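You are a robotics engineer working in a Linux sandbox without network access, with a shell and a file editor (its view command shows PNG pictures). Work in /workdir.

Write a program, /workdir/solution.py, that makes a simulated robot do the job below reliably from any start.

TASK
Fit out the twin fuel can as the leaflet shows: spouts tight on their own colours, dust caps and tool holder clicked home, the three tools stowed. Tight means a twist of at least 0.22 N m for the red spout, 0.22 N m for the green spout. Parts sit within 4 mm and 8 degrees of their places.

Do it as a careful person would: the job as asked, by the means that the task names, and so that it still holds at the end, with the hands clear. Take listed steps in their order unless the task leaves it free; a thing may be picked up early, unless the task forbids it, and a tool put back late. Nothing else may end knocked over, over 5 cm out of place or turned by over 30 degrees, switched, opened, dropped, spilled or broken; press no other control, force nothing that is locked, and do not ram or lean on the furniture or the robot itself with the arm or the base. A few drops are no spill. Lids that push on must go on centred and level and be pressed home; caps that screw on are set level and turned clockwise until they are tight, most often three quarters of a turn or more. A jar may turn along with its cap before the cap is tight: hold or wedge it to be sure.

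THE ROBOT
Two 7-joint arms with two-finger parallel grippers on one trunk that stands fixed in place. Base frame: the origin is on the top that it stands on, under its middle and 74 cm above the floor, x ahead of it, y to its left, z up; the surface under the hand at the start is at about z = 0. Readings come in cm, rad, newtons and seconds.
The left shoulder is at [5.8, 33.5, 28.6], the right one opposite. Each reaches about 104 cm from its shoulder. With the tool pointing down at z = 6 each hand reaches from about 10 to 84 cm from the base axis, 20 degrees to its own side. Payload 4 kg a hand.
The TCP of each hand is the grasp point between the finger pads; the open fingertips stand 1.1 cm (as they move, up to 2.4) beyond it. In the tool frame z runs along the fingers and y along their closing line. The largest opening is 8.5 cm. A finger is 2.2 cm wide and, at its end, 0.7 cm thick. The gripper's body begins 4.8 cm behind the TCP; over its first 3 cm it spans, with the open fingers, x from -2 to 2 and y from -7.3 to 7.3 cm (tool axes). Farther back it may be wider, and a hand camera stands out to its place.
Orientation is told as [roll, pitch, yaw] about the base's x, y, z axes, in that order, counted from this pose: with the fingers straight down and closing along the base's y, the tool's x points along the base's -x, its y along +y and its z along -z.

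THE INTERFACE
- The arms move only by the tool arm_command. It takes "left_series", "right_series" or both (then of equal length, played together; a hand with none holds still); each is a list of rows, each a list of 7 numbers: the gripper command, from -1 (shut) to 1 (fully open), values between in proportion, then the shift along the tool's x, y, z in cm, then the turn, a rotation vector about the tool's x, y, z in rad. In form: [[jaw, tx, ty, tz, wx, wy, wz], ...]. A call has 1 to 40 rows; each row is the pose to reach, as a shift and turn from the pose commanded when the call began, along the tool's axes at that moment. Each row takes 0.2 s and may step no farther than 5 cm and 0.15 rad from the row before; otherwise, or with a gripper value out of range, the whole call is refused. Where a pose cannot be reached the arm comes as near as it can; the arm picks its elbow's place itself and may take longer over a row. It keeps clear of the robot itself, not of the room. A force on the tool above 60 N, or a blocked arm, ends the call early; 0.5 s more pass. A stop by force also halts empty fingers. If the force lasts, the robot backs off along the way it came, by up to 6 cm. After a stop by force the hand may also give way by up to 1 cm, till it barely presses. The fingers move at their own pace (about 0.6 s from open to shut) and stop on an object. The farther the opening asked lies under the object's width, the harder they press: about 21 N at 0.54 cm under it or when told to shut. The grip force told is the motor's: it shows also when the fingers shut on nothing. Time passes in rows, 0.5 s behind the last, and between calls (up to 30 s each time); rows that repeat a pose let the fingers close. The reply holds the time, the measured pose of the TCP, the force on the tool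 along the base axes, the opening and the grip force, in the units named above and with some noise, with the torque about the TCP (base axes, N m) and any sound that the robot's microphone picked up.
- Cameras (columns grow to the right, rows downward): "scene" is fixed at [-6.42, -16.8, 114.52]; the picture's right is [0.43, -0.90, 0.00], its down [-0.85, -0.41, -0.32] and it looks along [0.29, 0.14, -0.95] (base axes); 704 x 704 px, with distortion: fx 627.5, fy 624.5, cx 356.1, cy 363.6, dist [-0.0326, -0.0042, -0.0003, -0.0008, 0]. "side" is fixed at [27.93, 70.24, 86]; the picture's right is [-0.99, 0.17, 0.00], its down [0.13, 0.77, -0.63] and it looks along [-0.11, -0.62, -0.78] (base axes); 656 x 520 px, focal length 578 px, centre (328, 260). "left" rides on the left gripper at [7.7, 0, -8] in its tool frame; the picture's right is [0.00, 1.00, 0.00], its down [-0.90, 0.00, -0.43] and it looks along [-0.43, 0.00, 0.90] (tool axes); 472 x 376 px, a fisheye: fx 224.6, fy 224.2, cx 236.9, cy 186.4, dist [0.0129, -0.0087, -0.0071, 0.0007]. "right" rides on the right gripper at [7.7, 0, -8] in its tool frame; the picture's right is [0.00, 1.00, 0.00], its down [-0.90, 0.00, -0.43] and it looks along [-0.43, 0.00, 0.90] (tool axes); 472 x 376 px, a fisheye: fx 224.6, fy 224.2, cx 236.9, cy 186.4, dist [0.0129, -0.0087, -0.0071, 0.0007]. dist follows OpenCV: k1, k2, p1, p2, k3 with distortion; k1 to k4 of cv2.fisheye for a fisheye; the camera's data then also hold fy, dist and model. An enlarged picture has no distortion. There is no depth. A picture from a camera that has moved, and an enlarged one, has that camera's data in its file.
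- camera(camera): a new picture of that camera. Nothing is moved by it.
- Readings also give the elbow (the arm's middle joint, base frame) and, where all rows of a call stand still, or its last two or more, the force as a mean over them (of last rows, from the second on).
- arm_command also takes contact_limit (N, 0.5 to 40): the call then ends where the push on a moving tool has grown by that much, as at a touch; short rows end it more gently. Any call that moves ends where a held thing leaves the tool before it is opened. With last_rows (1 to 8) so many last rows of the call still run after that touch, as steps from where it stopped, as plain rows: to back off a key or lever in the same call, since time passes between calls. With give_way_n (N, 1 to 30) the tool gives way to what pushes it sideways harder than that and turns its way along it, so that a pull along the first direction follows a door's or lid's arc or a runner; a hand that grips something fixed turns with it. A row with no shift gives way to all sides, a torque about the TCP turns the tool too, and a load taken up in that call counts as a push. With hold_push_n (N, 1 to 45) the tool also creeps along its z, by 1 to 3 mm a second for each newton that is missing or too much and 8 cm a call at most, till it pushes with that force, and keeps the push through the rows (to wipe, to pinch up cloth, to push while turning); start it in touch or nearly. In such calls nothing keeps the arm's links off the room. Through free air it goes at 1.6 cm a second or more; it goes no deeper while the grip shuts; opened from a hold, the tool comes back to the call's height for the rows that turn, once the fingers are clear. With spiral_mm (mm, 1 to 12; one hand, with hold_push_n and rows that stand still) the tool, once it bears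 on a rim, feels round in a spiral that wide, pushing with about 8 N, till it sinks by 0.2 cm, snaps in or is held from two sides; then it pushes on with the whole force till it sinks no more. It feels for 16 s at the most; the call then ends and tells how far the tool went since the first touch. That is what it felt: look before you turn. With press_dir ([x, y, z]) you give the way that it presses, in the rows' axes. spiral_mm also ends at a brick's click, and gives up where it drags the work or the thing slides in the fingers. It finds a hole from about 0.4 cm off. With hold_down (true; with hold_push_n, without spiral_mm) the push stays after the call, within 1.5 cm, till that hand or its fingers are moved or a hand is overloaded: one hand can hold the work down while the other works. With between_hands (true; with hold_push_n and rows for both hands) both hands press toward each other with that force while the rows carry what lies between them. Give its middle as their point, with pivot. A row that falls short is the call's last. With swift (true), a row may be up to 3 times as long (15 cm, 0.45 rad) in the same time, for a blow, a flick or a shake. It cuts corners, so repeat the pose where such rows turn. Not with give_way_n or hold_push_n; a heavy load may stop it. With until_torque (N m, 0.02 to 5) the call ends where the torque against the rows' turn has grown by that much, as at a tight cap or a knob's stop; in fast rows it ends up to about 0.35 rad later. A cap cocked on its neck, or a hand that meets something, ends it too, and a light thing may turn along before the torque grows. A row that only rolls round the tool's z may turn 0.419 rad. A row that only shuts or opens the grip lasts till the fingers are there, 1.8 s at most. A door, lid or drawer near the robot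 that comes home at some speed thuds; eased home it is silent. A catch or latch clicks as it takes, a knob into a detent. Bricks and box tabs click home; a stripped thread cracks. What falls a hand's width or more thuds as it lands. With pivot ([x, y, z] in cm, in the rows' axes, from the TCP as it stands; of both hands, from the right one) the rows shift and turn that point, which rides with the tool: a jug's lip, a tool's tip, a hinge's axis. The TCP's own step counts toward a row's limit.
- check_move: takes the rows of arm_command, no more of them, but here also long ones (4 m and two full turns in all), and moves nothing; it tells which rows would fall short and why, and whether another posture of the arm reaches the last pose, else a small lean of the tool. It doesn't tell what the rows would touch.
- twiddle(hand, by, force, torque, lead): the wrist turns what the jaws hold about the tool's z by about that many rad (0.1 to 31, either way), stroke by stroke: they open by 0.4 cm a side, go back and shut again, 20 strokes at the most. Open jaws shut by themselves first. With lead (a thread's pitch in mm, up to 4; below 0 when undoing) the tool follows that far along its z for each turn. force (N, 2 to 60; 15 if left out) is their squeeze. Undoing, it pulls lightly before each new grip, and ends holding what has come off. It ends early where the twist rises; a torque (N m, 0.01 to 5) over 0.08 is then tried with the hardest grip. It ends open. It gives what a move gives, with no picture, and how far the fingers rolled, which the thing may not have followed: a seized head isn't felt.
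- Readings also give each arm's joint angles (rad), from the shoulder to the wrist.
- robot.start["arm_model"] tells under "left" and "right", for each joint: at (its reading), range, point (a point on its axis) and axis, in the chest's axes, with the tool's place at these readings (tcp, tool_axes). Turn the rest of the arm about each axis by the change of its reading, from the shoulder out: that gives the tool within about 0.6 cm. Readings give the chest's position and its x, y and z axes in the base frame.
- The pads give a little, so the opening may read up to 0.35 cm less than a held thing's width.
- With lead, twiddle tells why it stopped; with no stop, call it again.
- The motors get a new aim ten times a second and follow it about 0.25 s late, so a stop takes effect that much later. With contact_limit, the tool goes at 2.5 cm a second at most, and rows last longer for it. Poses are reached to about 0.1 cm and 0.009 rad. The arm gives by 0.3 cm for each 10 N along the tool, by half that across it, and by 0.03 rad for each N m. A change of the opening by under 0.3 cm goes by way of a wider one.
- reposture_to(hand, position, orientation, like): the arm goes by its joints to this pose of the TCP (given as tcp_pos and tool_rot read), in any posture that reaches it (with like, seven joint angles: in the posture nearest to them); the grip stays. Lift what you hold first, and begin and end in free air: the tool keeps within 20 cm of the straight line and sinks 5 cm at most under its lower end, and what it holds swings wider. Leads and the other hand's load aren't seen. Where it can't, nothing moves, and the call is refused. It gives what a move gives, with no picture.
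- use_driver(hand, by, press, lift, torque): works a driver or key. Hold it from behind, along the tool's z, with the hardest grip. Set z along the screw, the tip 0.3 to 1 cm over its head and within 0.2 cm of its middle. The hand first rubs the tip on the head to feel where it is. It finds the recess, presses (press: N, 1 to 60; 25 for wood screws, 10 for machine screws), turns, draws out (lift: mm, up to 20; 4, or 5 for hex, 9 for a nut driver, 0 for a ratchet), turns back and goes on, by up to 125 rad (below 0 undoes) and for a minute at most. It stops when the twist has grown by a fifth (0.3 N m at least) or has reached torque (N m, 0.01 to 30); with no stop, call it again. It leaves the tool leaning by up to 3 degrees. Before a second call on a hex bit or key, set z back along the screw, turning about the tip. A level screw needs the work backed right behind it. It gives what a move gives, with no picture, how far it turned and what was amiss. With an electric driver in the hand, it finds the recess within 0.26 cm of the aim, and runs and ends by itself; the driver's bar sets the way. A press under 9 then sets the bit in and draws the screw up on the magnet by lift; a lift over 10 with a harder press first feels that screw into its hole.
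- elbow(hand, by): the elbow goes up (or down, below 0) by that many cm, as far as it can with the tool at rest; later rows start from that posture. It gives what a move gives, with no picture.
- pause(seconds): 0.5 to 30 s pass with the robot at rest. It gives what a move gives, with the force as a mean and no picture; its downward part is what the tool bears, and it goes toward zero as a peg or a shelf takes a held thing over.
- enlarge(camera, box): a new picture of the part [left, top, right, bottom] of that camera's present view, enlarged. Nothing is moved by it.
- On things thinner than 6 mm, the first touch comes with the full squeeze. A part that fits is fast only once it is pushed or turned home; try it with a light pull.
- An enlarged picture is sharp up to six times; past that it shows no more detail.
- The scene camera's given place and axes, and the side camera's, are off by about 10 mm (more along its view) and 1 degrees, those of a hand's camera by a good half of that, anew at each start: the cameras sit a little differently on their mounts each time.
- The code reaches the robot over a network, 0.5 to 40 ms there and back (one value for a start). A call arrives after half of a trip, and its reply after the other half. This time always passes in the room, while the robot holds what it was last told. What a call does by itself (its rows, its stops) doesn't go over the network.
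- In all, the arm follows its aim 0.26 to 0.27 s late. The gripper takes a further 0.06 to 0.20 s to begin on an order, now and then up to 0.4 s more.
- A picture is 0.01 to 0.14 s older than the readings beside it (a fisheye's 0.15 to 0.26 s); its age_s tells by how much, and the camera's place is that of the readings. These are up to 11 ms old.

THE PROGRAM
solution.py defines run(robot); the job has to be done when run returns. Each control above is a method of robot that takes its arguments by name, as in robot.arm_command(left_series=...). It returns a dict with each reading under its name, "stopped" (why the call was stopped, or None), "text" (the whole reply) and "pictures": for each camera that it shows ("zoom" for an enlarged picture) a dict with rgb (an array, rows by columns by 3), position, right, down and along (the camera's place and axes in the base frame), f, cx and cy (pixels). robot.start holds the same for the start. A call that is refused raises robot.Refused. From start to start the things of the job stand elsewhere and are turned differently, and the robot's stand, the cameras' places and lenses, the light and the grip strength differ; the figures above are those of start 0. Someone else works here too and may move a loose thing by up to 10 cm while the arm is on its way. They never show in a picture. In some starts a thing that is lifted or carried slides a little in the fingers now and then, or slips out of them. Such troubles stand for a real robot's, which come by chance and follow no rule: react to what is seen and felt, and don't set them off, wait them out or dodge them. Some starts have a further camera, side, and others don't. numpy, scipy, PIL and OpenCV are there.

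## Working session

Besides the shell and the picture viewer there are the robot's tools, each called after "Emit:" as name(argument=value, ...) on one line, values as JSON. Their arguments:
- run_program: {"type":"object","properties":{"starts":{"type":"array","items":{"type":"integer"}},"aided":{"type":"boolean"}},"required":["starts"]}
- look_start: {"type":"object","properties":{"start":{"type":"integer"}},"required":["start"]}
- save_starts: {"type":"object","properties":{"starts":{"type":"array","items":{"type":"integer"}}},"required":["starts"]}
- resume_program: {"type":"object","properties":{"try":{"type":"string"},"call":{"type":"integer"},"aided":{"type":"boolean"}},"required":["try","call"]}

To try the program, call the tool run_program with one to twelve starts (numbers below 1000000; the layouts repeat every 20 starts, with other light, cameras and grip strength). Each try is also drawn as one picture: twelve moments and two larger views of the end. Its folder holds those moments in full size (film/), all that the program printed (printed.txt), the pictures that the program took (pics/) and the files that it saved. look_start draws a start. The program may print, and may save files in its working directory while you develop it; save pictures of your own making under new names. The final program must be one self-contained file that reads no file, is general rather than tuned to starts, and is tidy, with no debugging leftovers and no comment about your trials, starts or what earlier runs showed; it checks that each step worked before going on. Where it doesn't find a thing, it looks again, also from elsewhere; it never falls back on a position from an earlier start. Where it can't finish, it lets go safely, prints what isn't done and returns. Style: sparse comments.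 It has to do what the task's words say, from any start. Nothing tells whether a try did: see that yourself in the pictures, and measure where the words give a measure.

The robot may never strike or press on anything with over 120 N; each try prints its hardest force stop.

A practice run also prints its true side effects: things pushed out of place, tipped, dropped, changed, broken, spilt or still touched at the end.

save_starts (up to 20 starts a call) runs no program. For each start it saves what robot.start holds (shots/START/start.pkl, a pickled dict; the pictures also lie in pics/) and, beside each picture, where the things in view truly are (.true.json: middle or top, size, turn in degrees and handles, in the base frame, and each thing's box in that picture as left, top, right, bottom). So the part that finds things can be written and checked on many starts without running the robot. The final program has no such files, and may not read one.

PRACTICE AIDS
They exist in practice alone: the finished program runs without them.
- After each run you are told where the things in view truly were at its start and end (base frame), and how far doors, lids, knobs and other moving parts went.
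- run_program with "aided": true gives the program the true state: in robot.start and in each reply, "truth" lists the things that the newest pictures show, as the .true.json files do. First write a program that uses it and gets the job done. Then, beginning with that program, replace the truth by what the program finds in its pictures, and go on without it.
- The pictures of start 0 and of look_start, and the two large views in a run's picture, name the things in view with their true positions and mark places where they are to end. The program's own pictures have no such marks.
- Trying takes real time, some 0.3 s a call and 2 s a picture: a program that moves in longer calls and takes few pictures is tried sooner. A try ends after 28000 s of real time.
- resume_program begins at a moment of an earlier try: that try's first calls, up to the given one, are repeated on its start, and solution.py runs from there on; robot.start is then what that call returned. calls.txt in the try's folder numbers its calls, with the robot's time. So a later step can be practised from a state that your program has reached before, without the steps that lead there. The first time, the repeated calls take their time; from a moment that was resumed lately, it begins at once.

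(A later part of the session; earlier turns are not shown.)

```bash
cd /workdir && ls && wc -l src/*.py dev/*.py && cat src/10_geometry.py src/20_shapes.py
```

```text
dev
pics
runs
shots
solution.py
src
start0
  119 src/10_geometry.py
  226 src/20_shapes.py
  160 src/30_arms.py
   40 src/40_vision.py
  229 src/50_hands.py
  132 src/60_plans.py
   85 dev/base.py
    5 dev/build.py
   10 dev/e1.py
   14 dev/e2.py
   15 dev/e3.py
   18 dev/e4.py
   31 dev/feas.py
   12 dev/feas2.py
   17 dev/ik.py
    5 dev/lib.py
   87 dev/meas.py
    9 dev/mont.py
   63 dev/phys.py
   30 dev/rec.py
   12 dev/truth.py
   19 dev/world.py
 1338 total
"""Fits out the twin fuel can in the leaflet's order: sealing rings, strainers,
spouts, dust caps, tool holder, tools. Lengths are in cm, poses are 4 x 4."""
import itertools

import cv2
import numpy as np
from scipy.ndimage import gaussian_filter1d
from scipy.spatial.transform import Rotation

DOWN = np.diag([-1.0, 1.0, -1.0, 1.0])
inv = np.linalg.inv
norm = np.linalg.norm


class Trouble(Exception):
    """A step did not go as planned."""


class Refusal(Trouble):
    """The robot refused a call."""


class Slipped(Trouble):
    """The thing is no longer in the fingers."""


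# ---------------------------------------------------------------- geometry

def shift(x=0.0, y=0.0, z=0.0):
    x, y, z = np.broadcast_arrays(x, y, z)
    pose = np.tile(np.eye(4), x.shape + (1, 1))
    pose[..., :3, 3] = np.stack([x, y, z], -1)
    return pose


def turn(axis, angle):
    angle = np.asarray(angle, float)
    i, j = {"x": (1, 2), "y": (2, 0), "z": (0, 1)}[axis]
    pose = np.tile(np.eye(4), angle.shape + (1, 1))
    pose[..., i, i] = pose[..., j, j] = np.cos(angle)
    pose[..., j, i] = np.sin(angle)
    pose[..., i, j] = -np.sin(angle)
    return pose


def motion(vector):
    """Pose from a shift and a rotation vector, six numbers."""
    vector = np.asarray(vector, float)
    pose = shift(vector[..., 0], vector[..., 1], vector[..., 2])
    rotation = Rotation.from_rotvec(vector[..., 3:].reshape(-1, 3)).as_matrix()
    pose[..., :3, :3] = rotation.reshape(vector.shape[:-1] + (3, 3))
    return pose


def vector_of(pose):
    return np.r_[pose[:3, 3], Rotation.from_matrix(pose[:3, :3]).as_rotvec()]


def carry(pose, points):
    """Points (n, 3) through one pose or a stack of poses."""
    return points @ np.swapaxes(pose[..., :3, :3], -1, -2) + pose[..., None, :3, 3]


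def angle_between(a, b):
    return np.arccos(np.clip(np.dot(a, b) / norm(a) / norm(b), -1, 1))


def tilt_of(pose):
    return np.arccos(np.clip(pose[2, 2], -1, 1))


def wrap(angle):
    return (angle + np.pi) % (2 * np.pi) - np.pi


def ring_of(count):
    return np.arange(count) * 2 * np.pi / count


def grid(*axes):
    return np.stack(np.meshgrid(*axes, indexing="ij"), -1).reshape(-1, len(axes))


def span(reach, step):
    count = int(round(reach / step))
    return np.arange(-count, count + 1) * step


def aligned(pose, goal):
    """The goal's place and z axis, reached from pose by the least turn."""
    axis = np.cross(pose[:3, 2], goal[:3, 2])
    angle = angle_between(pose[:3, 2], goal[:3, 2])
    result = motion(np.r_[0, 0, 0, axis / max(norm(axis), 1e-9) * angle]) @ pose
    result[:3, 3] = goal[:3, 3]
    return result


def block(x, y, z, radius=0.0):
    """A solid: centre, half sizes and the radius of its upright corners."""
    low, high = np.array([x, y, z], float).T
    return np.r_[(low + high) / 2, (high - low) / 2 - [radius, radius, 0], radius]


def post(radius, z, x=0.0, y=0.0):
    return block((x - radius, x + radius), (y - radius, y + radius), z, radius)


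def solid_distance(solids, points):
    """Signed distance from points (..., 3) to the nearest of the solids."""
    best = np.full(points.shape[:-1], np.inf)
    for solid in solids:
        x, y, z = np.moveaxis(np.abs(points - solid[:3]) - solid[3:6], -1, 0)
        flat = np.hypot(np.maximum(x, 0), np.maximum(y, 0)) + np.minimum(np.maximum(x, y), 0)
        flat -= solid[6]
        outside = np.hypot(np.maximum(flat, 0), np.maximum(z, 0))
        best = np.minimum(best, outside + np.minimum(np.maximum(flat, z), 0))
    return best


# ---------------------------------------------------------------- shapes

def circle(radius, z, x=0.0, y=0.0, step=0.22):
    """An edge is a list of rows: a point and the edge's direction there."""
    a = ring_of(max(16, int(2 * np.pi * radius / step)))
    return np.c_[x + radius * np.cos(a), y + radius * np.sin(a), z + 0 * a,
                 -np.sin(a), np.cos(a), 0 * a]


def line(start, end, step=0.22):
    start, along = np.array(start, float), np.subtract(end, start)
    count = max(2, int(norm(along) / step))
    share = (np.arange(count)[:, None] + 0.5) / count
    return np.c_[start + share * along, np.tile(along / norm(along), (count, 1))]


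def polyline(corners, step=0.22):
    return np.vstack([line(a, b, step) for a, b in zip(corners, corners[1:])])


def rectangle(x, y, z, step=0.22):
    return polyline([(x[i], y[j], z) for i, j in ((0, 0), (1, 0), (1, 1), (0, 1), (0, 0))], step)


def flanks(low, high, eye, step=0.22):
    """Outline of a cone about z, given by two (radius, z), as seen from eye."""
    (r0, z0), (r1, z1) = low, high
    cosine = (r0 + (r1 - r0) / (z1 - z0) * (eye[2] - z0)) / max(np.hypot(*eye[:2]), 1e-6)
    if abs(cosine) > 0.9:
        return np.zeros((0, 6))
    sides = np.arctan2(eye[1], eye[0]) + np.array([1, -1]) * np.arccos(cosine)
    return np.vstack([line((r0 * np.cos(a), r0 * np.sin(a), z0),
                           (r1 * np.cos(a), r1 * np.sin(a), z1), step) for a in sides])


class Shape:
    """Solids for keeping clear of a thing, edges for finding it in pictures."""

    def __init__(self, solids, edges=(), cones=(), body=None, round_=False):
        self.solids = np.array(solids)
        self.fixed_edges = np.vstack([np.zeros((0, 6)), *edges])
        self.cones = cones
        self.body = body
        self.round = round_
        reach = self.solids[:, 3:6] + np.outer(self.solids[:, 6], [1, 1, 0])
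        self.low = (self.solids[:, :3] - reach).min(0)
        self.high = (self.solids[:, :3] + reach).max(0)
        self.middle = (self.low + self.high) / 2
        self.corners = grid(*zip(self.low, self.high))

    def edges(self, eye):
        rows = [self.fixed_edges]
        for low, high, *mount in self.cones:
            pose = mount[0] if mount else np.eye(4)
            local = flanks(low, high, carry(inv(pose), eye[None])[0])
            rows.append(np.c_[carry(pose, local[:, :3]), local[:, 3:] @ pose[:3, :3].T])
        return np.vstack(rows)

    def contains(self, points):
        if self.body:
            return self.body(points)
        return solid_distance(self.solids, points) < -0.015

    def balls(self):
        """Balls (x, y, z, radius) that cover the solids."""
        balls = []
        for solid in self.solids:
            half = solid[3:6] + [solid[6], solid[6], 0]
            radius = np.clip(half.min(), 0.6, 1.6)
            inner = np.maximum(half - radius, 0)
            axes = [np.linspace(-h, h, int(np.ceil(1.5 * h / radius)) + 1) for h in inner]
            centres = grid(*axes) + solid[:3]
            centres = centres[solid_distance([solid], centres) < 0.1 - 0.6 * min(radius, half.min())]
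            balls.append(np.c_[centres, np.full(len(centres), 1.1 * radius)])
        return np.vstack(balls)


def lathe(profile, circles, solids, bore=0.0, skip=()):
    """A turned part from its outer profile of (radius, z)."""
    radii, heights = np.array(profile, float).T

    def body(points):
        radius = np.hypot(points[..., 0], points[..., 1])
        outer = np.interp(points[..., 2], heights, radii, left=0, right=0)
        return (radius < outer - 0.015) & (radius > bore + 0.015)

    cones = [(a, b) for a, b in zip(profile, profile[1:]) if b[1] - a[1] > 0.5 and a not in skip]
    return Shape(solids, [circle(*c) for c in circles], cones, body, True)


NECK_X = {"red": -9.2, "green": 9.2}
FLANGE_TOP, NECK_TOP, RAIL_TOP = 16.7, 19.2, 15.2
HOLDER_SEAT = shift(0, -9.6, 8.5)
HOLDER_TOP = 9.8


def can_shape():
    solids = [block((-13.3, 1.7), (-6.7, 6.7), (0, 16), 1.2),
              block((4.7, 13.3), (-6.7, 6.7), (0, 16), 1.2),
              block((-3.3, 4.85), (-6.93, 5), (1, 15.1)),
              block((-4.8, 4.2), (1.1, 3.1), (15, 21.6), 0.9),
              block((-1.5, 1.5), (-7.93, -7.58), (8.5, 14.2)),
              block((-1.0, 1.0), (-7.93, -7.58), (8.5, RAIL_TOP)),
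              block((-2.2, 2.2), (-8.6, -6.9), (7.75, 8.5))]
    bodies = [block((-13.1, 1.5), (-6.5, 6.5), (0, 15.8), 1.2),
              block((4.9, 13.1), (-6.5, 6.5), (0, 15.8), 1.2), *solids[2:]]
    edges = [polyline([(-1.5, -7.93, 8.5), (-1.5, -7.93, 14.2), (-1.03, -7.93, RAIL_TOP),
                       (1.03, -7.93, RAIL_TOP), (1.5, -7.93, 14.2), (1.5, -7.93, 8.5)]),
             line((-1, -7.6, RAIL_TOP), (1, -7.6, RAIL_TOP)),
             line((-3.2, -6.93, 15.1), (4.7, -6.93, 15.1))]
    cones, bores = [], []
    for x in NECK_X.values():
        neck = [post(2.75, (16, FLANGE_TOP), x), post(1.87, (16, NECK_TOP), x)]
        solids += neck
        bodies += neck
        bores.append(post(1.6, (16, NECK_TOP + 1), x))
        edges += [circle(r, z, x) for r, z in
                  ((1.6, NECK_TOP), (1.85, NECK_TOP), (2.75, FLANGE_TOP), (2.75, 16))]
        cones.append(((1.95, 17.4), (1.95, 18.8), shift(x)))

    def body(points):
        return (solid_distance(bodies, points) < -0.015) & (solid_distance(bores, points) > 0.015)

    return Shape(solids, edges, cones, body)


def holder_shape():
    top = HOLDER_TOP
    solids = [block((-6, 6), (-1.59, 1.59), (0, top))]
    edges = [rectangle((-6, 6), (-1.59, 1.59), top), rectangle((-6, 6), (-1.59, 1.59), 0, 0.4),
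             rectangle((-2.74, 2.74), (-1.17, 1.17), top),
             circle(0.75, top, -4.5), circle(1.13, top, 4.5)]
    for side in (-1, 1):
        solids.append(block(sorted((side, 2 * side)), (1.5, 2.48), (0, 6.93)))
        edges += [line((6 * side, y, 0), (6 * side, y, top), 0.3) for y in (-1.59, 1.59)]
        edges += [line((x * side, 2.48, 0), (x * side, 2.48, 6.93), 0.4) for x in (0.97, 2.0)]
        edges.append(polyline([(2 * side, 1.6, 6.93), (2 * side, 2.48, 6.93), (side, 2.48, 6.93)]))
    return Shape(solids, edges)


def wedge_shape():
    heights, halves = (0, 8, 11), (0.14, 1.07, 1.07)
    edges = [polyline([(x, side * y, z) for y, z in zip(halves, heights)])
             for x in (-2.59, 2.59) for side in (-1, 1)]
    edges += [rectangle((-2.59, 2.59), (-y, y), z) for y, z in ((0.14, 0), (1.07, 11))]

    def body(points):
        half = np.interp(points[..., 2], heights, halves, left=0, right=0)
        return (np.abs(points[..., 0]) < 2.57) & (np.abs(points[..., 1]) < half - 0.015)

    return Shape([block((-2.6, 2.6), (-0.6, 0.6), (0, 4)),
                  block((-2.6, 2.6), (-1.1, 1.1), (4, 11))], edges, body=body)


SPANNER_HEAD = 15.05


def spanner_shape():
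    across = shift(z=SPANNER_HEAD) @ turn("y", np.pi / 2)
    edges = [polyline([(0.35, 0, 2.1), (0.4, 0, 1.3), (0.3, 0, 0), (-0.3, 0, 0),
                       (-0.4, 0, 1.3), (-0.35, 0, 2.1)], 0.12)]
    for radius, x in ((1.02, -3.4), (1.02, -1.0), (0.87, 0.7), (0.87, 2.45)):
        rim = circle(radius, x)
        edges.append(np.c_[carry(across, rim[:, :3]), rim[:, 3:] @ across[:3, :3].T])
    cones = [((0.35, 2.1), (0.35, 14.2)), ((1.02, -3.4), (1.02, -1.0), across),
             ((0.87, 0.7), (0.87, 2.45), across)]

    def body(points):
        x, y, z = np.moveaxis(points, -1, 0)
        socket = np.interp(x, (-3.4, -1.0, -0.9, 0.6, 0.7, 2.45),
                           (1.0, 1.0, 0.8, 0.8, 0.85, 0.85), left=0, right=0)
        shaft = (np.hypot(x, y) < 0.33) & (z > 2.1) & (z < SPANNER_HEAD)
        return shaft | (np.hypot(y, z - SPANNER_HEAD) < socket)

    return Shape([post(0.4, (0, 14)), block((-3.4, 2.45), (-1.1, 1.1), (14, 16.1))],
                 edges, cones, body)


def tray_shape(x, y, height, rests):
    """A tray of half sizes x and y; its y runs away from the robot."""
    solids = [block((-x, x), (-y, y), (0, 0.4)), *rests]
    for side in (-1, 1):
        solids.append(block((-x, x), sorted((side * y, side * (y - 0.5))), (0, height)))
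        solids.append(block(sorted((side * x, side * (x - 0.5))), (-y, y), (0, height)))
    edges = [line((1.5 - x, side * y, height), (x - 1.5, side * y, height), 0.8) for side in (-1, 1)]
    edges += [line((side * x, 1.5 - y, height), (side * x, y - 1.5, height), 0.8) for side in (-1, 1)]
    return Shape(solids, edges)


CAN = can_shape()
HOLDER = holder_shape()
WEDGE = wedge_shape()
SPANNER = spanner_shape()
RING = lathe([(2.6, 0), (2.6, 0.6)], [(r, z) for r in (2.08, 2.595) for z in (0.02, 0.58)],
             [post(2.6, (0, 0.6))], bore=2.08)
STRAINER = lathe([(1.25, 0), (1.4, 2.84), (1.9, 2.85), (1.9, 3.57)],
                 [(1.9, 2.85), (1.9, 3.56), (1.337, 3.6)],
                 [post(1.4, (0, 2.85)), post(1.9, (2.85, 3.6))], skip=[(1.25, 0)])
SPOUT = lathe([(2.45, 0), (2.45, 3.05), (1.05, 4.92), (0.95, 8.15), (1.25, 8.16), (1.25, 8.45),
               (0.85, 8.46), (0.85, 9.85), (0.7, 10)],
              [(2.45, 0), (2.44, 3.07), (1.25, 8.16), (1.25, 8.45), (0.85, 9.85), (0.55, 10)],
              [post(2.5, (0, 3.6)), post(1.7, (3.6, 4.6)), post(1.2, (4.6, 8.45)),
               post(0.85, (8.45, 10))])
CAP = lathe([(1.25, 0), (1.25, 2), (1.05, 2.2)], [(1.25, 0), (1.25, 2), (1.05, 2.2)],
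            [post(1.25, (0, 2.2))])
CRAYON = lathe([(0.5, 0), (0.79, 0.4), (0.79, 10.5)], [(0.5, 0), (0.79, 10.5)],
               [post(0.8, (0, 10.5))])
BLUE_TRAY = tray_shape(10, 14.5, 1.2, [
    block((x - 2.9, x + 2.9), (y - 0.25, y + 0.25), (0, 1.2))
    for x in (-4.2, 4.2) for y in (-10.05, -7.75)])
TOOL_TRAY = tray_shape(12.3, 14.5, 1.6, [
    block((-8.6, -4.6), (-1.4, -0.8), (0, 1.2)),
    *(block((-1.05, 1.45), (y - 0.35, y + 0.35), (0, 2)) for y in (-10.05, -4.35)),
    *(block((4, 9.2), (y - 0.3, y + 0.3), (0, 1.4)) for y in (-10.15, -4.3))])


class Thing:
    def __init__(self, name, shape, colour=None):
        self.name, self.shape, self.colour = name, shape, colour
        self.pose = None
        self.fitted = False

    def middle(self):
        return carry(self.pose, self.shape.middle[None])[0]
```

```bash
cd /workdir && cat src/30_arms.py src/40_vision.py
```

```text
# ---------------------------------------------------------------- arm model

UPPER_ARM, FOREARM, WRIST = 42.08, 31.43, 30.95
JOINT_LOW = np.array([-3.054, -2.199, -3.054, 0.035, -3.054, -2.042, -3.054])
JOINT_HIGH = np.array([3.054, 2.199, 3.054, 2.531, 3.054, 2.042, 3.054])
SWIVELS = span(1.4, 0.35)
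OPEN = 8.5


def spin(axis, angle):
    return turn(axis, angle)[..., :3, :3]


def shoulder_of(side):
    return np.array([6.0, 33.0 * side, 28.57])


def forward(side, joints):
    """Elbow, wrist and tool pose at these joint angles."""
    q = np.moveaxis(joints, -1, 0)
    upper = spin("z", -side * q[0]) @ spin("y", q[1])
    fore = upper @ spin("z", side * q[2]) @ spin("y", q[3])
    elbow = shoulder_of(side) + upper @ [0, 1.18 * side, UPPER_ARM]
    wrist = elbow + fore @ [0, -1.3 * side, FOREARM]
    tool = turn("z", side * q[6] + np.pi)
    tool[..., :3, :3] = fore @ spin("z", side * q[4]) @ spin("y", q[5]) @ tool[..., :3, :3]
    tool[..., :3, 3] = wrist + WRIST * tool[..., :3, 2]
    return elbow, wrist, tool


def postures(side, poses):
    """Joint angles (pose, posture, 7) for each elbow place and branch; nan where too far."""
    aim = (poses[:, :3, 3] - WRIST * poses[:, :3, 2] - shoulder_of(side))[:, None]
    swivel = SWIVELS[:, None]
    found = []
    for flip in (1, -1):
        wrist = aim
        for _ in range(3):
            reach = norm(wrist, axis=-1, keepdims=True)
            out = wrist / reach
            up = [0, 0, 1] - out * out[..., 2:]
            up /= norm(up, axis=-1, keepdims=True)
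            cosine = (reach ** 2 - UPPER_ARM ** 2 - FOREARM ** 2) / (2 * UPPER_ARM * FOREARM)
            bend = np.arccos(np.clip(cosine, -1, 1))
            rise = np.arctan2(FOREARM * np.sin(bend), UPPER_ARM + FOREARM * np.cos(bend))
            link = np.cos(rise) * out + np.sin(rise) * (
                np.cos(swivel) * up + np.sin(swivel) * np.cross(out, up))
            first = np.arctan2(flip * link[..., 1], flip * link[..., 0])
            second = flip * np.arccos(np.clip(link[..., 2], -1, 1))
            upper = spin("z", first) @ spin("y", second)
            rest = np.einsum("...ji,...j->...i", upper, wrist - UPPER_ARM * link)
            third = np.arctan2(rest[..., 1], rest[..., 0])
            fore = upper @ spin("z", third) @ spin("y", bend[..., 0])
            wrist = aim - side * (1.18 * upper[..., 1] - 1.3 * fore[..., 1])
        m = np.swapaxes(fore, -1, -2) @ poses[:, None, :3, :3]
        for sign in (1, -1):
            found.append(np.stack([
                -side * first, second, side * third, bend[..., 0],
                side * np.arctan2(sign * m[..., 1, 2], sign * m[..., 0, 2]),
                sign * np.arccos(np.clip(m[..., 2, 2], -1, 1)),
                side * np.arctan2(-sign * m[..., 2, 1], sign * m[..., 2, 0])], -1))
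    return np.concatenate(found, 1)


def strain(side, joints):
    """How awkward the postures given by postures() are; inf at a joint's limit."""
    slack = np.minimum(joints - JOINT_LOW, JOINT_HIGH - joints)
    slack[..., 3] = np.minimum(slack[..., 3], joints[..., 3] - 0.3)
    cost = 8 * (np.maximum(0.45 - slack, 0) ** 2).sum(-1)
    cost += 4 * np.maximum(0.35 - np.abs(joints[..., 5]), 0) ** 2
    cost += 0.5 * np.tile(side * SWIVELS + 0.25, 4) ** 2
    cost += 0.3 * (joints[..., 1] < 0) + 0.3 * (joints[..., 5] < 0)
    return np.where(slack.min(-1) > 0.08, cost, np.inf)


def fingertip(gap):
    """How far the fingertips stand beyond the TCP."""
    return np.sqrt(32.66 - (gap / 2 - 0.6) ** 2) - 3.28


def finger_balls(gap):
    tip, pad = fingertip(gap), gap / 2
    joint = np.array([0, pad + 2.5, tip - 5.3, 1.4])
    knuckle = np.array([0, 5.7 + 0.8 * gap / OPEN, -6.55 - 2.65 * gap / OPEN, 1.4])
    balls = [(x, pad + 0.35, tip - 0.35, 0.35) for x in (-0.72, -0.25, 0.25, 0.72)]
    balls += [(x, pad + 0.68, tip - back, 0.68) for x in (-0.45, 0.45) for back in (1.1, 2, 2.9)]
    balls += [(x, pad + 1.0, tip - 4.3, 1.0) for x in (-0.9, 0.9)]
    balls = np.array(balls + [joint, (joint + knuckle) / 2, knuckle])
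    return np.vstack([balls, balls * [1, -1, 1, 1]])


PALM_BALLS = np.array([(0, y, -7.0, 2.2) for y in (-2.6, 0, 2.6)])
HOUSING_BALLS = np.array(
    [(0, 0, -10.5, 4.4), (0, 0, -14.5, 4.6), (-4.0, 0, -10.5, 2.8), (8.4, 0, -10.2, 3.0),
     (5.0, 0, -10.8, 2.2), (4.8, -2.5, -15.2, 3.3), (4.8, 2.5, -15.2, 3.3)]
    + [(0, 0, -back, 5.6) for back in (19, 23, 27)])


def gripper_balls(gap):
    return np.vstack([finger_balls(gap), PALM_BALLS, HOUSING_BALLS])


def placed(poses, balls):
    centres = carry(poses, balls[:, :3])
    return np.concatenate([centres, np.broadcast_to(balls[:, 3:], centres.shape[:-1] + (1,))], -1)


def link_balls(start, end, shares, radius):
    centres = start[..., None, :] + np.array(shares)[:, None] * (end - start)[..., None, :]
    return np.concatenate([centres, np.full(centres.shape[:-1] + (1,), radius)], -1)


def arm_balls(side, joints):
    """Balls over the upper arm and the forearm, and the tool's pose."""
    elbow, wrist, tool = forward(side, joints)
    return (link_balls(shoulder_of(side), elbow, np.linspace(0.4, 1, 6), 6.5),
            link_balls(elbow, wrist, np.linspace(0.15, 1, 7), 6.2), tool)


def gap_between(a, b):
    """Least distance between two sets of balls (..., n, 4) and (..., m, 4)."""
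    squares = ((a[..., :, None, :3] ** 2).sum(-1) + (b[..., None, :, :3] ** 2).sum(-1)
               - 2 * a[..., :3] @ np.swapaxes(b[..., :3], -1, -2))
    distance = np.sqrt(np.maximum(squares, 0)) - a[..., :, None, 3] - b[..., None, :, 3]
    return distance.min((-1, -2))


TRUNK = Shape([post(6, (0, 8)), block((-12, 8), (-3, 3), (0, 15)),
               *(post(4, (z, z + 12), -0.36 * (z - 7)) for z in (12, 24, 36, 48)),
               block((-35, -2), (-14, 14), (55, 90)),
               post(5.5, (0, 34), 6, 33), post(5.5, (0, 34), 6, -33)])


class Room:
    """What stands where, and how far balls keep from it."""

    def __init__(self, things):
        self.things = things
        self.trunk = Thing("trunk", TRUNK)
        self.trunk.pose = np.eye(4)
        self.wall = 65.0

    def clearance(self, balls, without=(), horizon=4.0):
        centres, radii = balls[..., :3], balls[..., 3]
        x, y, z = np.moveaxis(centres, -1, 0)
        sill = np.where(z < 32 + radii, 5.0, 0.0)
        free = np.minimum.reduce([z, self.wall - sill - x, x + 30, 85 - np.abs(y)]) - radii
        for thing in (self.trunk, *self.things):
            if thing.pose is None or thing in without:
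                continue
            shape = thing.shape
            local = (centres - thing.pose[:3, 3]) @ thing.pose[:3, :3]
            outside = np.maximum(shape.low - local, local - shape.high).max(-1)
            near = outside - radii < np.minimum(free, horizon)
            if near.any():
                distance = solid_distance(shape.solids, local[near]) - radii[near]
                free[near] = np.minimum(free[near], distance)
        return np.minimum(free.min(-1), horizon)


# ---------------------------------------------------------------- pictures

def camera_pose(picture):
    u, _, vt = np.linalg.svd(np.c_[picture["right"], picture["down"], picture["along"]])
    pose = shift(*picture["position"])
    pose[:3, :3] = u @ vt
    return pose


class Lens:
    """A hand's fisheye camera; error is how far it sits off its given place on the tool."""

    def __init__(self, picture):
        self.size = picture["rgb"].shape[1::-1]
        self.focal = np.array([picture["f"], picture["fy"]])
        self.centre = np.array([picture["cx"], picture["cy"]])
        self.dist = np.array(picture["dist"])
        self.nominal = None
        self.error = np.zeros(6)

    def pose(self):
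        return self.nominal @ motion(self.error)

    def pixels(self, points):
        local = carry(inv(self.pose()), points)
        radius = np.maximum(norm(local[:, :2], axis=1), 1e-9)
        angle = np.minimum(np.arctan2(radius, local[:, 2]), 1.2)
        bent = angle * np.polyval(np.r_[self.dist[::-1], 1], angle ** 2)
        return self.centre + self.focal * local[:, :2] * (bent / radius)[:, None]


class View:
    """An enlarged picture of a hand's camera."""

    def __init__(self, picture, lens, tool, robot_balls):
        self.rgb = picture["rgb"]
        self.focal = picture["f"]
        self.centre = np.array([picture["cx"], picture["cy"]])
        self.given = camera_pose(picture)
        self.lens, self.tool, self.robot_balls = lens, tool, robot_balls
```

```bash
cd /workdir && cat src/50_hands.py src/60_plans.py
```

```text
# ---------------------------------------------------------------- hands

class Hand:
    """One arm with its gripper and camera."""

    def __init__(self, robot, room, name, side):
        self.robot, self.room, self.name, self.side = robot, room, name, side
        self.other = None
        self.jaw = 1.0
        self.held = self.hold = None
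        self.lens = Lens(robot.start["pictures"][name])
        self.random = np.random.default_rng(0)
        self.read(robot.start)
        self.lens.nominal = inv(self.pose) @ camera_pose(robot.start["pictures"][name])

    def read(self, reply):
        key = self.name + "_"
        self.pose = shift(*reply[key + "tcp_pos"])
        self.pose[:3, :3] = Rotation.from_euler("xyz", reply[key + "tool_rot"]).as_matrix()
        self.pose = self.pose @ DOWN
        self.joints = np.array(reply[key + "joint angles"], float)
        self.gap = reply[key + "finger_gap"]
        self.force = np.array(reply.get(key + "mean force", reply[key + "contact_force"]), float)
        self.torque = np.array(reply[key + "torque"], float)

    def call(self, control, **arguments):
        try:
            reply = getattr(self.robot, control)(**arguments)
        except self.robot.Refused as refusal:
            raise Refusal(f"{control} was refused: {refusal}") from None
        self.read(reply)
        self.other.read(reply)
        for hand in (self, self.other):
            if hand.held and hand.gap < hand.width - max(0.5, 0.3 * hand.width):
                thing, hand.held = hand.held, None
                raise Slipped(f"the {thing.name} left the fingers")
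        return reply

    def held_pose(self):
        return self.pose @ self.hold

    def rest(self, seconds=0.5):
        return self.call("pause", seconds=seconds)

    def send(self, steps, **options):
        rows = [[self.jaw, *map(float, step)] for step in steps]
        return self.call("arm_command", **{self.name + "_series": rows}, **options)

    def move(self, goal, pace=1.5, **options):
        """Goes straight to the pose, pace cm a row. Tells why it stopped, if it did."""
        while True:
            way = vector_of(inv(self.pose) @ goal)
            count = int(max(norm(way[:3]) / pace, norm(way[3:]) / 0.09)) + 1
            shares = np.arange(1, min(count, 40) + 1)[:, None] / count
            reply = self.send(shares * way, **options)
            if "out of reach" in reply["text"]:
                raise Trouble(f"the {self.name} arm fell short")
            if reply["stopped"] or count <= 40:
                return reply["stopped"]

    def glide(self, goal, pace=1.5):
        """A straight move through free air."""
        stopped = self.move(goal, pace)
        if stopped:
            raise Trouble(f"the {self.name} hand was stopped: {stopped}")

    def rise(self, height, pace=1.0):
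        self.glide(shift(z=height) @ self.pose, pace)

    def settle(self, goal, point=(0, 0, 0), within=0.03):
        """Takes up the joints' play until a point of the tool is where the goal has it."""
        point = shift(*point)
        for gain in (1.0, 0.8, 0.7, 0.6, 0.5):
            error = vector_of(inv(self.pose @ point) @ goal @ point)
            if norm(error[:3]) < within and norm(error[3:]) < within / 4:
                return
            self.glide(self.pose @ point @ motion(gain * error) @ inv(point))

    def open(self, gap):
        self.jaw = float(np.clip(2 * gap / OPEN - 1, -1, 1))
        self.held = None
        self.send(np.zeros((1, 6)))

    def shut(self):
        self.jaw = -1.0
        self.send(np.zeros((1, 6)))

    def balls(self):
        upper, fore, _ = arm_balls(self.side, self.joints)
        return np.vstack([upper, fore, self.tool_balls(self.pose)])

    def tool_balls(self, poses):
        balls = gripper_balls(max(self.gap, 0.0))
        if self.held:
            balls = np.vstack([balls, placed(self.hold, self.held.shape.balls())])
        return placed(poses, balls)

    def link_clearance(self, joints):
        """Room left round the arm's links, and between them and the gripper."""
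        upper, fore, tool = arm_balls(self.side, joints)
        own = gap_between(upper, placed(tool, gripper_balls(OPEN)[::2]))
        return np.minimum(own, self.room.clearance(np.concatenate([upper, fore], -2)))

    def clearance(self, joints):
        upper, fore, tool = arm_balls(self.side, joints)
        balls = self.tool_balls(tool)
        whole = np.concatenate([upper, fore, balls], -2)
        return np.minimum.reduce([self.room.clearance(whole), gap_between(upper, balls),
                                  gap_between(whole, self.other.balls())])

    def best_postures(self, *stages, fixed=None):
        """For each series of poses, the posture at its first pose that suits all, and its cost."""
        joints = [postures(self.side, poses) for poses in stages]
        cost = np.max([strain(self.side, q) for q in joints], 0)
        for a, b in zip(joints, joints[1:]):
            cost[np.abs(a - b).max(-1) > 1.2] = np.inf
        cost += 0.08 * np.abs(joints[0] - self.joints).max(-1)
        rows = np.arange(len(cost))[:, None]
        best = np.argsort(cost, 1)[:, :6]
        cost, joints = cost[rows, best], [q[rows, best] for q in joints]
        for q in joints:
            good = np.isfinite(cost)
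            if good.any():
                free = self.link_clearance(q[good])
                if fixed is not None:
                    links = np.concatenate(arm_balls(self.side, q[good])[:2], -2)
                    free = np.minimum(free, gap_between(links, fixed))
                cost[good] += np.where(free > 0.5, 0.05 * (4 - free) ** 2, np.inf)
        return joints[0][rows[:, 0], cost.argmin(1)], cost.min(1)

    def route(self, goal, margin=2.0):
        """Joint angles to pass through so that the arm keeps clear of everything."""
        start = self.joints
        ends = np.array([start, goal])
        at_ends = self.clearance(ends) - 0.15

        def clear(joints):
            away = np.abs(joints[:, None] - ends).max(-1)
            return self.clearance(joints) >= np.minimum((at_ends + 4 * away).min(1), margin)

        def joined(a, b):
            joints = np.linspace(a, b, int(np.abs(b - a).max() / 0.025) + 2)
            return clear(joints[::6]).all() and clear(joints).all()

        def length(*path):
            return sum(norm((b - a) * [2, 2, 1.5, 1.5, 1, 1, 0.5]) for a, b in zip(path, path[1:]))

        if joined(start, goal):
            return [goal]
        first, last = [], []
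        for spread in (0.2, 0.3, 0.45, 0.6, 0.8, 1.0):
            shares = np.clip(self.random.uniform(-0.3, 1.3, (120, 1)), 0, 1)
            vias = start + shares * (goal - start) + self.random.normal(0, spread, (120, 7))
            vias = np.clip(vias, JOINT_LOW + 0.2, JOINT_HIGH - 0.2)
            for via in sorted(vias[clear(vias)], key=lambda q: length(start, q, goal))[:40]:
                leaves, arrives = joined(start, via), joined(via, goal)
                if leaves and arrives:
                    return [via, goal]
                first += [via] * bool(leaves)
                last += [via] * bool(arrives)
            pairs = sorted(itertools.product(first, last), key=lambda p: length(start, *p, goal))
            for a, b in pairs[:40]:
                if joined(a, b):
                    return [a, b, goal]
        raise Trouble(f"no free way for the {self.name} arm")

    def swing(self, goal, splits=3):
        """One straight move of the joints, in parts where the tool would stray."""
        start = self.joints
        poses = forward(self.side, np.linspace(start, goal, 21))[2]
        path = poses[:, :3, 3]
        strays = norm(path - np.linspace(path[0], path[-1], 21), axis=1).max()
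        sinks = min(path[0, 2], path[-1, 2]) - path[:, 2].min()
        if strays < 10 and sinks < 2.5:
            angles = Rotation.from_matrix((poses[-1] @ DOWN)[:3, :3]).as_euler("xyz")
            try:
                reply = self.call("reposture_to", hand=self.name, position=path[-1].tolist(),
                                  orientation=angles.tolist(), like=goal.tolist())
                if reply["stopped"]:
                    raise Trouble(f"the {self.name} arm was stopped: {reply['stopped']}")
                return np.abs(self.joints - goal).max() < 0.15
            except Refusal:
                splits -= 1
        if splits < 0:
            for pose in poses[5::5]:
                self.glide(pose)
            return np.abs(self.joints - goal).max() < 0.4
        return self.swing((start + goal) / 2, splits) and self.swing(goal, splits)

    def travel(self, goal):
        """Goes by the joints to a posture, round whatever is in the way."""
        pose = forward(self.side, goal)[2]
        for _ in range(4):
            all(self.swing(joints) for joints in self.route(goal))
            if np.abs(self.pose - pose).max() < 0.5 and np.abs(self.joints - goal)[4:].max() < 1:
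                return
        raise Trouble(f"the {self.name} arm does not take the posture asked for")

    def park(self):
        poses = shift(24, 56 * self.side, 42) @ turn("z", ring_of(8)) @ DOWN
        if norm(self.pose[:3, 3] - poses[0, :3, 3]) > 2:
            joints, cost = self.best_postures(poses)
            self.travel(joints[cost.argmin()])

    def picture(self, points):
        """An enlarged picture that holds these points."""
        pixels = self.lens.pixels(carry(inv(self.pose), points))
        width, height = self.lens.size
        low, high = np.clip([pixels.min(0), pixels.max(0)], 0, (width, height))
        size = np.clip((high - low).max() + 16, 80, height)
        corner = np.clip((low + high - size) / 2, 0, (width - size, height - size))
        box = [int(value) for value in (*corner, *(corner + size))]
        picture = self.robot.enlarge(camera=self.name, box=box)["pictures"]["zoom"]
        robot_balls = np.vstack([placed(self.pose, np.vstack([finger_balls(self.gap), PALM_BALLS])),
                                 self.other.balls()])
        return View(picture, self.lens, self.pose, robot_balls)

    def viewpoints(self, target, eyes):
        """Postures that look at the target from each eye, past the fingers, and their costs."""
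        ahead = (target - eyes) / norm(target - eyes, axis=1, keepdims=True)
        frames = (shift(*eyes.T) @ turn("z", np.arctan2(ahead[:, 1], ahead[:, 0]))
                  @ turn("y", np.arccos(ahead[:, 2])))
        tool = turn("z", ring_of(8)) @ turn("y", 0.12) @ shift(*-self.lens.pose()[:3, 3])
        poses = (frames[:, None] @ tool).reshape(-1, 4, 4)
        joints, cost = self.best_postures(poses)
        free = self.room.clearance(self.tool_balls(poses))
        cost = np.where(free > 2.5, cost + 0.1 * (4 - free), np.inf).reshape(len(eyes), -1)
        best = np.arange(len(eyes)), cost.argmin(1)
        return joints.reshape(len(eyes), -1, 7)[best], cost[best]
# ---------------------------------------------------------------- grips

class Grip:
    """The tool's pose in a thing's frame, with the width between the pads."""

    def __init__(self, frame, width, lean, depth, cost=0.0):
        self.pose = frame @ turn("y", lean) @ DOWN @ shift(z=depth - fingertip(width))
        self.width, self.lean, self.cost = width, lean, cost


def grips_of(shape):
    """Ways to hold a thing; lean 0 is from its top, along its axis."""
    slight = np.radians(span(45, 15))
    steep = np.radians(span(135, 15))
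    both = (np.eye(4), turn("z", np.pi))
    if shape is RING:
        return [Grip(shift(z=0.3), 5.2, a, 0.5, 3 * a * a) for a in slight]
    if shape is STRAINER:
        return ([Grip(shift(z=3.22), 3.8, a, 0.55, 3 * a * a) for a in np.radians(span(60, 15))]
                + [Grip(shift(z=3.22), 3.8, a, 0.9, 8) for a in steep if abs(a) > 1.1])
    if shape is CAP:
        return [Grip(shift(z=1.3), 2.5, a, 0.9, 3 * a * a) for a in steep]
    if shape is SPOUT:
        return ([Grip(shift(z=8.3), 2.5, 0.0, 3.2)]
                + [Grip(shift(z=8.3), 2.5, a, 1.6, 1 + 3 * a * a) for a in slight if a]
                + [Grip(shift(z=1.7), 4.9, a, 0.8, 5) for a in steep if abs(a) > 0.7])
    if shape is HOLDER:
        return [Grip(shift(x, 0, 8.8) @ side, 3.18, a, 0.9, 3 * a * a + 0.1 * abs(x))
                for x in (0, -3, 3) for side in both for a in np.radians(span(90, 15))]
    if shape is WEDGE:
        edgewise = [Grip(shift(z=z) @ side @ turn("z", np.pi / 2), 5.18, a, 0.7,
                         0.5 * np.cos(a) ** 2 + 0.1 * abs(z - 6))
                    for z in (6.0, 9.7) for side in both for a in steep]
        return edgewise + [Grip(shift(z=9.7) @ side, 2.2, a, 0.9, a * a)
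                           for side in both for a in slight]
    if shape is CRAYON:
        return [Grip(shift(z=z), 1.58, a, 0.75, 0.5 * np.sin(2 * a) ** 2)
                for z in (4.2, 5.2, 9.5) for a in steep]
    across = [Grip(shift(z=z) @ side @ turn("z", np.pi / 2), 0.8, a, 0.6, 0.5 * np.cos(a) ** 2)
              for z in (7.0, 8.5) for side in both for a in steep if 0.7 < abs(a) < 2.4]
    return across + [Grip(shift(-1.8, 0, SPANNER_HEAD) @ side, 2.2, a, 0.9, a * a)
                     for side in both for a in slight]


def spins_of(shape, pose):
    """Turns about its own axis that leave a thing as it is, as far as a grip can use them."""
    if not shape.round:
        return pose[None]
    if abs(pose[2, 2]) > 0.9:
        return pose @ turn("z", ring_of(24))
    level = np.arctan2(pose[2, 1], pose[2, 0])
    return pose @ turn("z", [level, level + np.pi])


class Reach:
    """How an arm comes down on a grip's pose: from the posture above it, with this opening."""

    def __init__(self, pose, joints, opening, cost):
        self.pose, self.joints, self.opening, self.cost = pose, joints, opening, cost


def reaches(hand, thing, frames, grips, openings, height):
    """For each grip the best way to it among the thing's frames, or None."""
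    found = []
    for grip in grips:
        poses = frames @ grip.pose
        cost, opening = np.full(len(poses), np.inf), np.zeros(len(poses))
        housing = hand.room.clearance(placed(poses, HOUSING_BALLS), horizon=2.0)
        good = np.flatnonzero(housing > 0.05)
        for number, extra in enumerate(openings if len(good) else ()):
            gap = min(grip.width + extra, OPEN)
            way = shift(z=np.array([0, 0.7, 1.5, 3, 5, height]))[:, None] @ poses[good]
            free = hand.room.clearance(placed(way, gripper_balls(gap)), [thing], 1.0)
            shut = hand.room.clearance(placed(way[0], finger_balls(grip.width)), [thing], 1.0)
            value = 0.3 * number + 3 * (1 - free[1:].min(0)) ** 2 + 0.1 * (2 - housing[good]) ** 2
            value[np.minimum(free.min(0), shut) < 0.04] = np.inf
            better = value < cost[good]
            cost[good[better]], opening[good[better]] = value[better], gap
        good = np.flatnonzero(np.isfinite(cost))
        found.append(None)
        if len(good):
            joints, strained = hand.best_postures(shift(z=height) @ poses[good], poses[good])
            total = cost[good] + strained
            best = total.argmin()
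            if np.isfinite(total[best]):
                found[-1] = Reach(poses[good[best]], joints[best], opening[good[best]], total[best])
    return found


BACK = shift(z=-7)


def passable(shape, given, taken):
    """Poses of the second grip that leave room for the first hand's fingers."""
    poses = (turn("z", ring_of(4)) if shape.round else np.eye(4)[None]) @ taken.pose
    ways = shift(z=-np.array([0, 1.5, 3, 5]))
    leaving = placed(given.pose @ ways, gripper_balls(given.width + 2)).reshape(-1, 4)
    holding = placed(given.pose, gripper_balls(given.width))
    coming = placed(poses[:, None] @ ways, gripper_balls(taken.width + 2))
    free = np.minimum(gap_between(coming, holding).min(1),
                      gap_between(placed(poses, gripper_balls(taken.width)), leaving))
    return poses[free > 1.0]


def meeting(giver, taker, given, takes):
    """Where two hands can pass a thing: their postures and the second hand's grip pose."""
    places = shift(*np.array([(36, 0, 40), (44, 0, 44), (38, 12, 40), (38, -12, 40)]).T)
    tips = turn("z", ring_of(8))[:, None] @ turn("y", [np.pi / 4, np.pi / 2])
    turns = np.vstack([np.eye(4)[None], tips.reshape(-1, 4, 4)])[:, None] @ turn("z", ring_of(8))
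    frames = (places[:, None] @ turns.reshape(-1, 4, 4)).reshape(-1, 4, 4)
    frames = frames @ shift(*-takes[0, :3, 3])

    def side(hand, poses, stages):
        joints, cost = hand.best_postures(*(poses @ stage for stage in stages))
        free = hand.room.clearance(placed(poses, gripper_balls(OPEN)), horizon=8.0)
        return joints, np.where(free > 4, cost + 0.03 * (8 - free) ** 2, np.inf)

    giving, giving_cost = side(giver, frames @ given, (np.eye(4), BACK))
    usable = np.argsort(giving_cost)[:min(200, np.isfinite(giving_cost).sum())]
    if not len(usable):
        return None
    frame, take = grid(usable, np.arange(len(takes))).T
    taking, cost = side(taker, frames[frame] @ takes[take], (BACK, np.eye(4)))
    cost += giving_cost[frame]
    for best in np.argsort(cost)[:min(40, np.isfinite(cost).sum())]:
        pair = ((giver, giving[frame[best]]), (taker, taking[best]))
        links = [np.vstack(arm_balls(hand.side, joints)[:2]) for hand, joints in pair]
        tools = [placed(forward(hand.side, joints)[2], HOUSING_BALLS) for hand, joints in pair]
        if min(gap_between(links[0], np.vstack([links[1], tools[1]])),
               gap_between(links[1], tools[0])) > 8:
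            return pair[0][1], pair[1][1], takes[take[best]]
    return None
```

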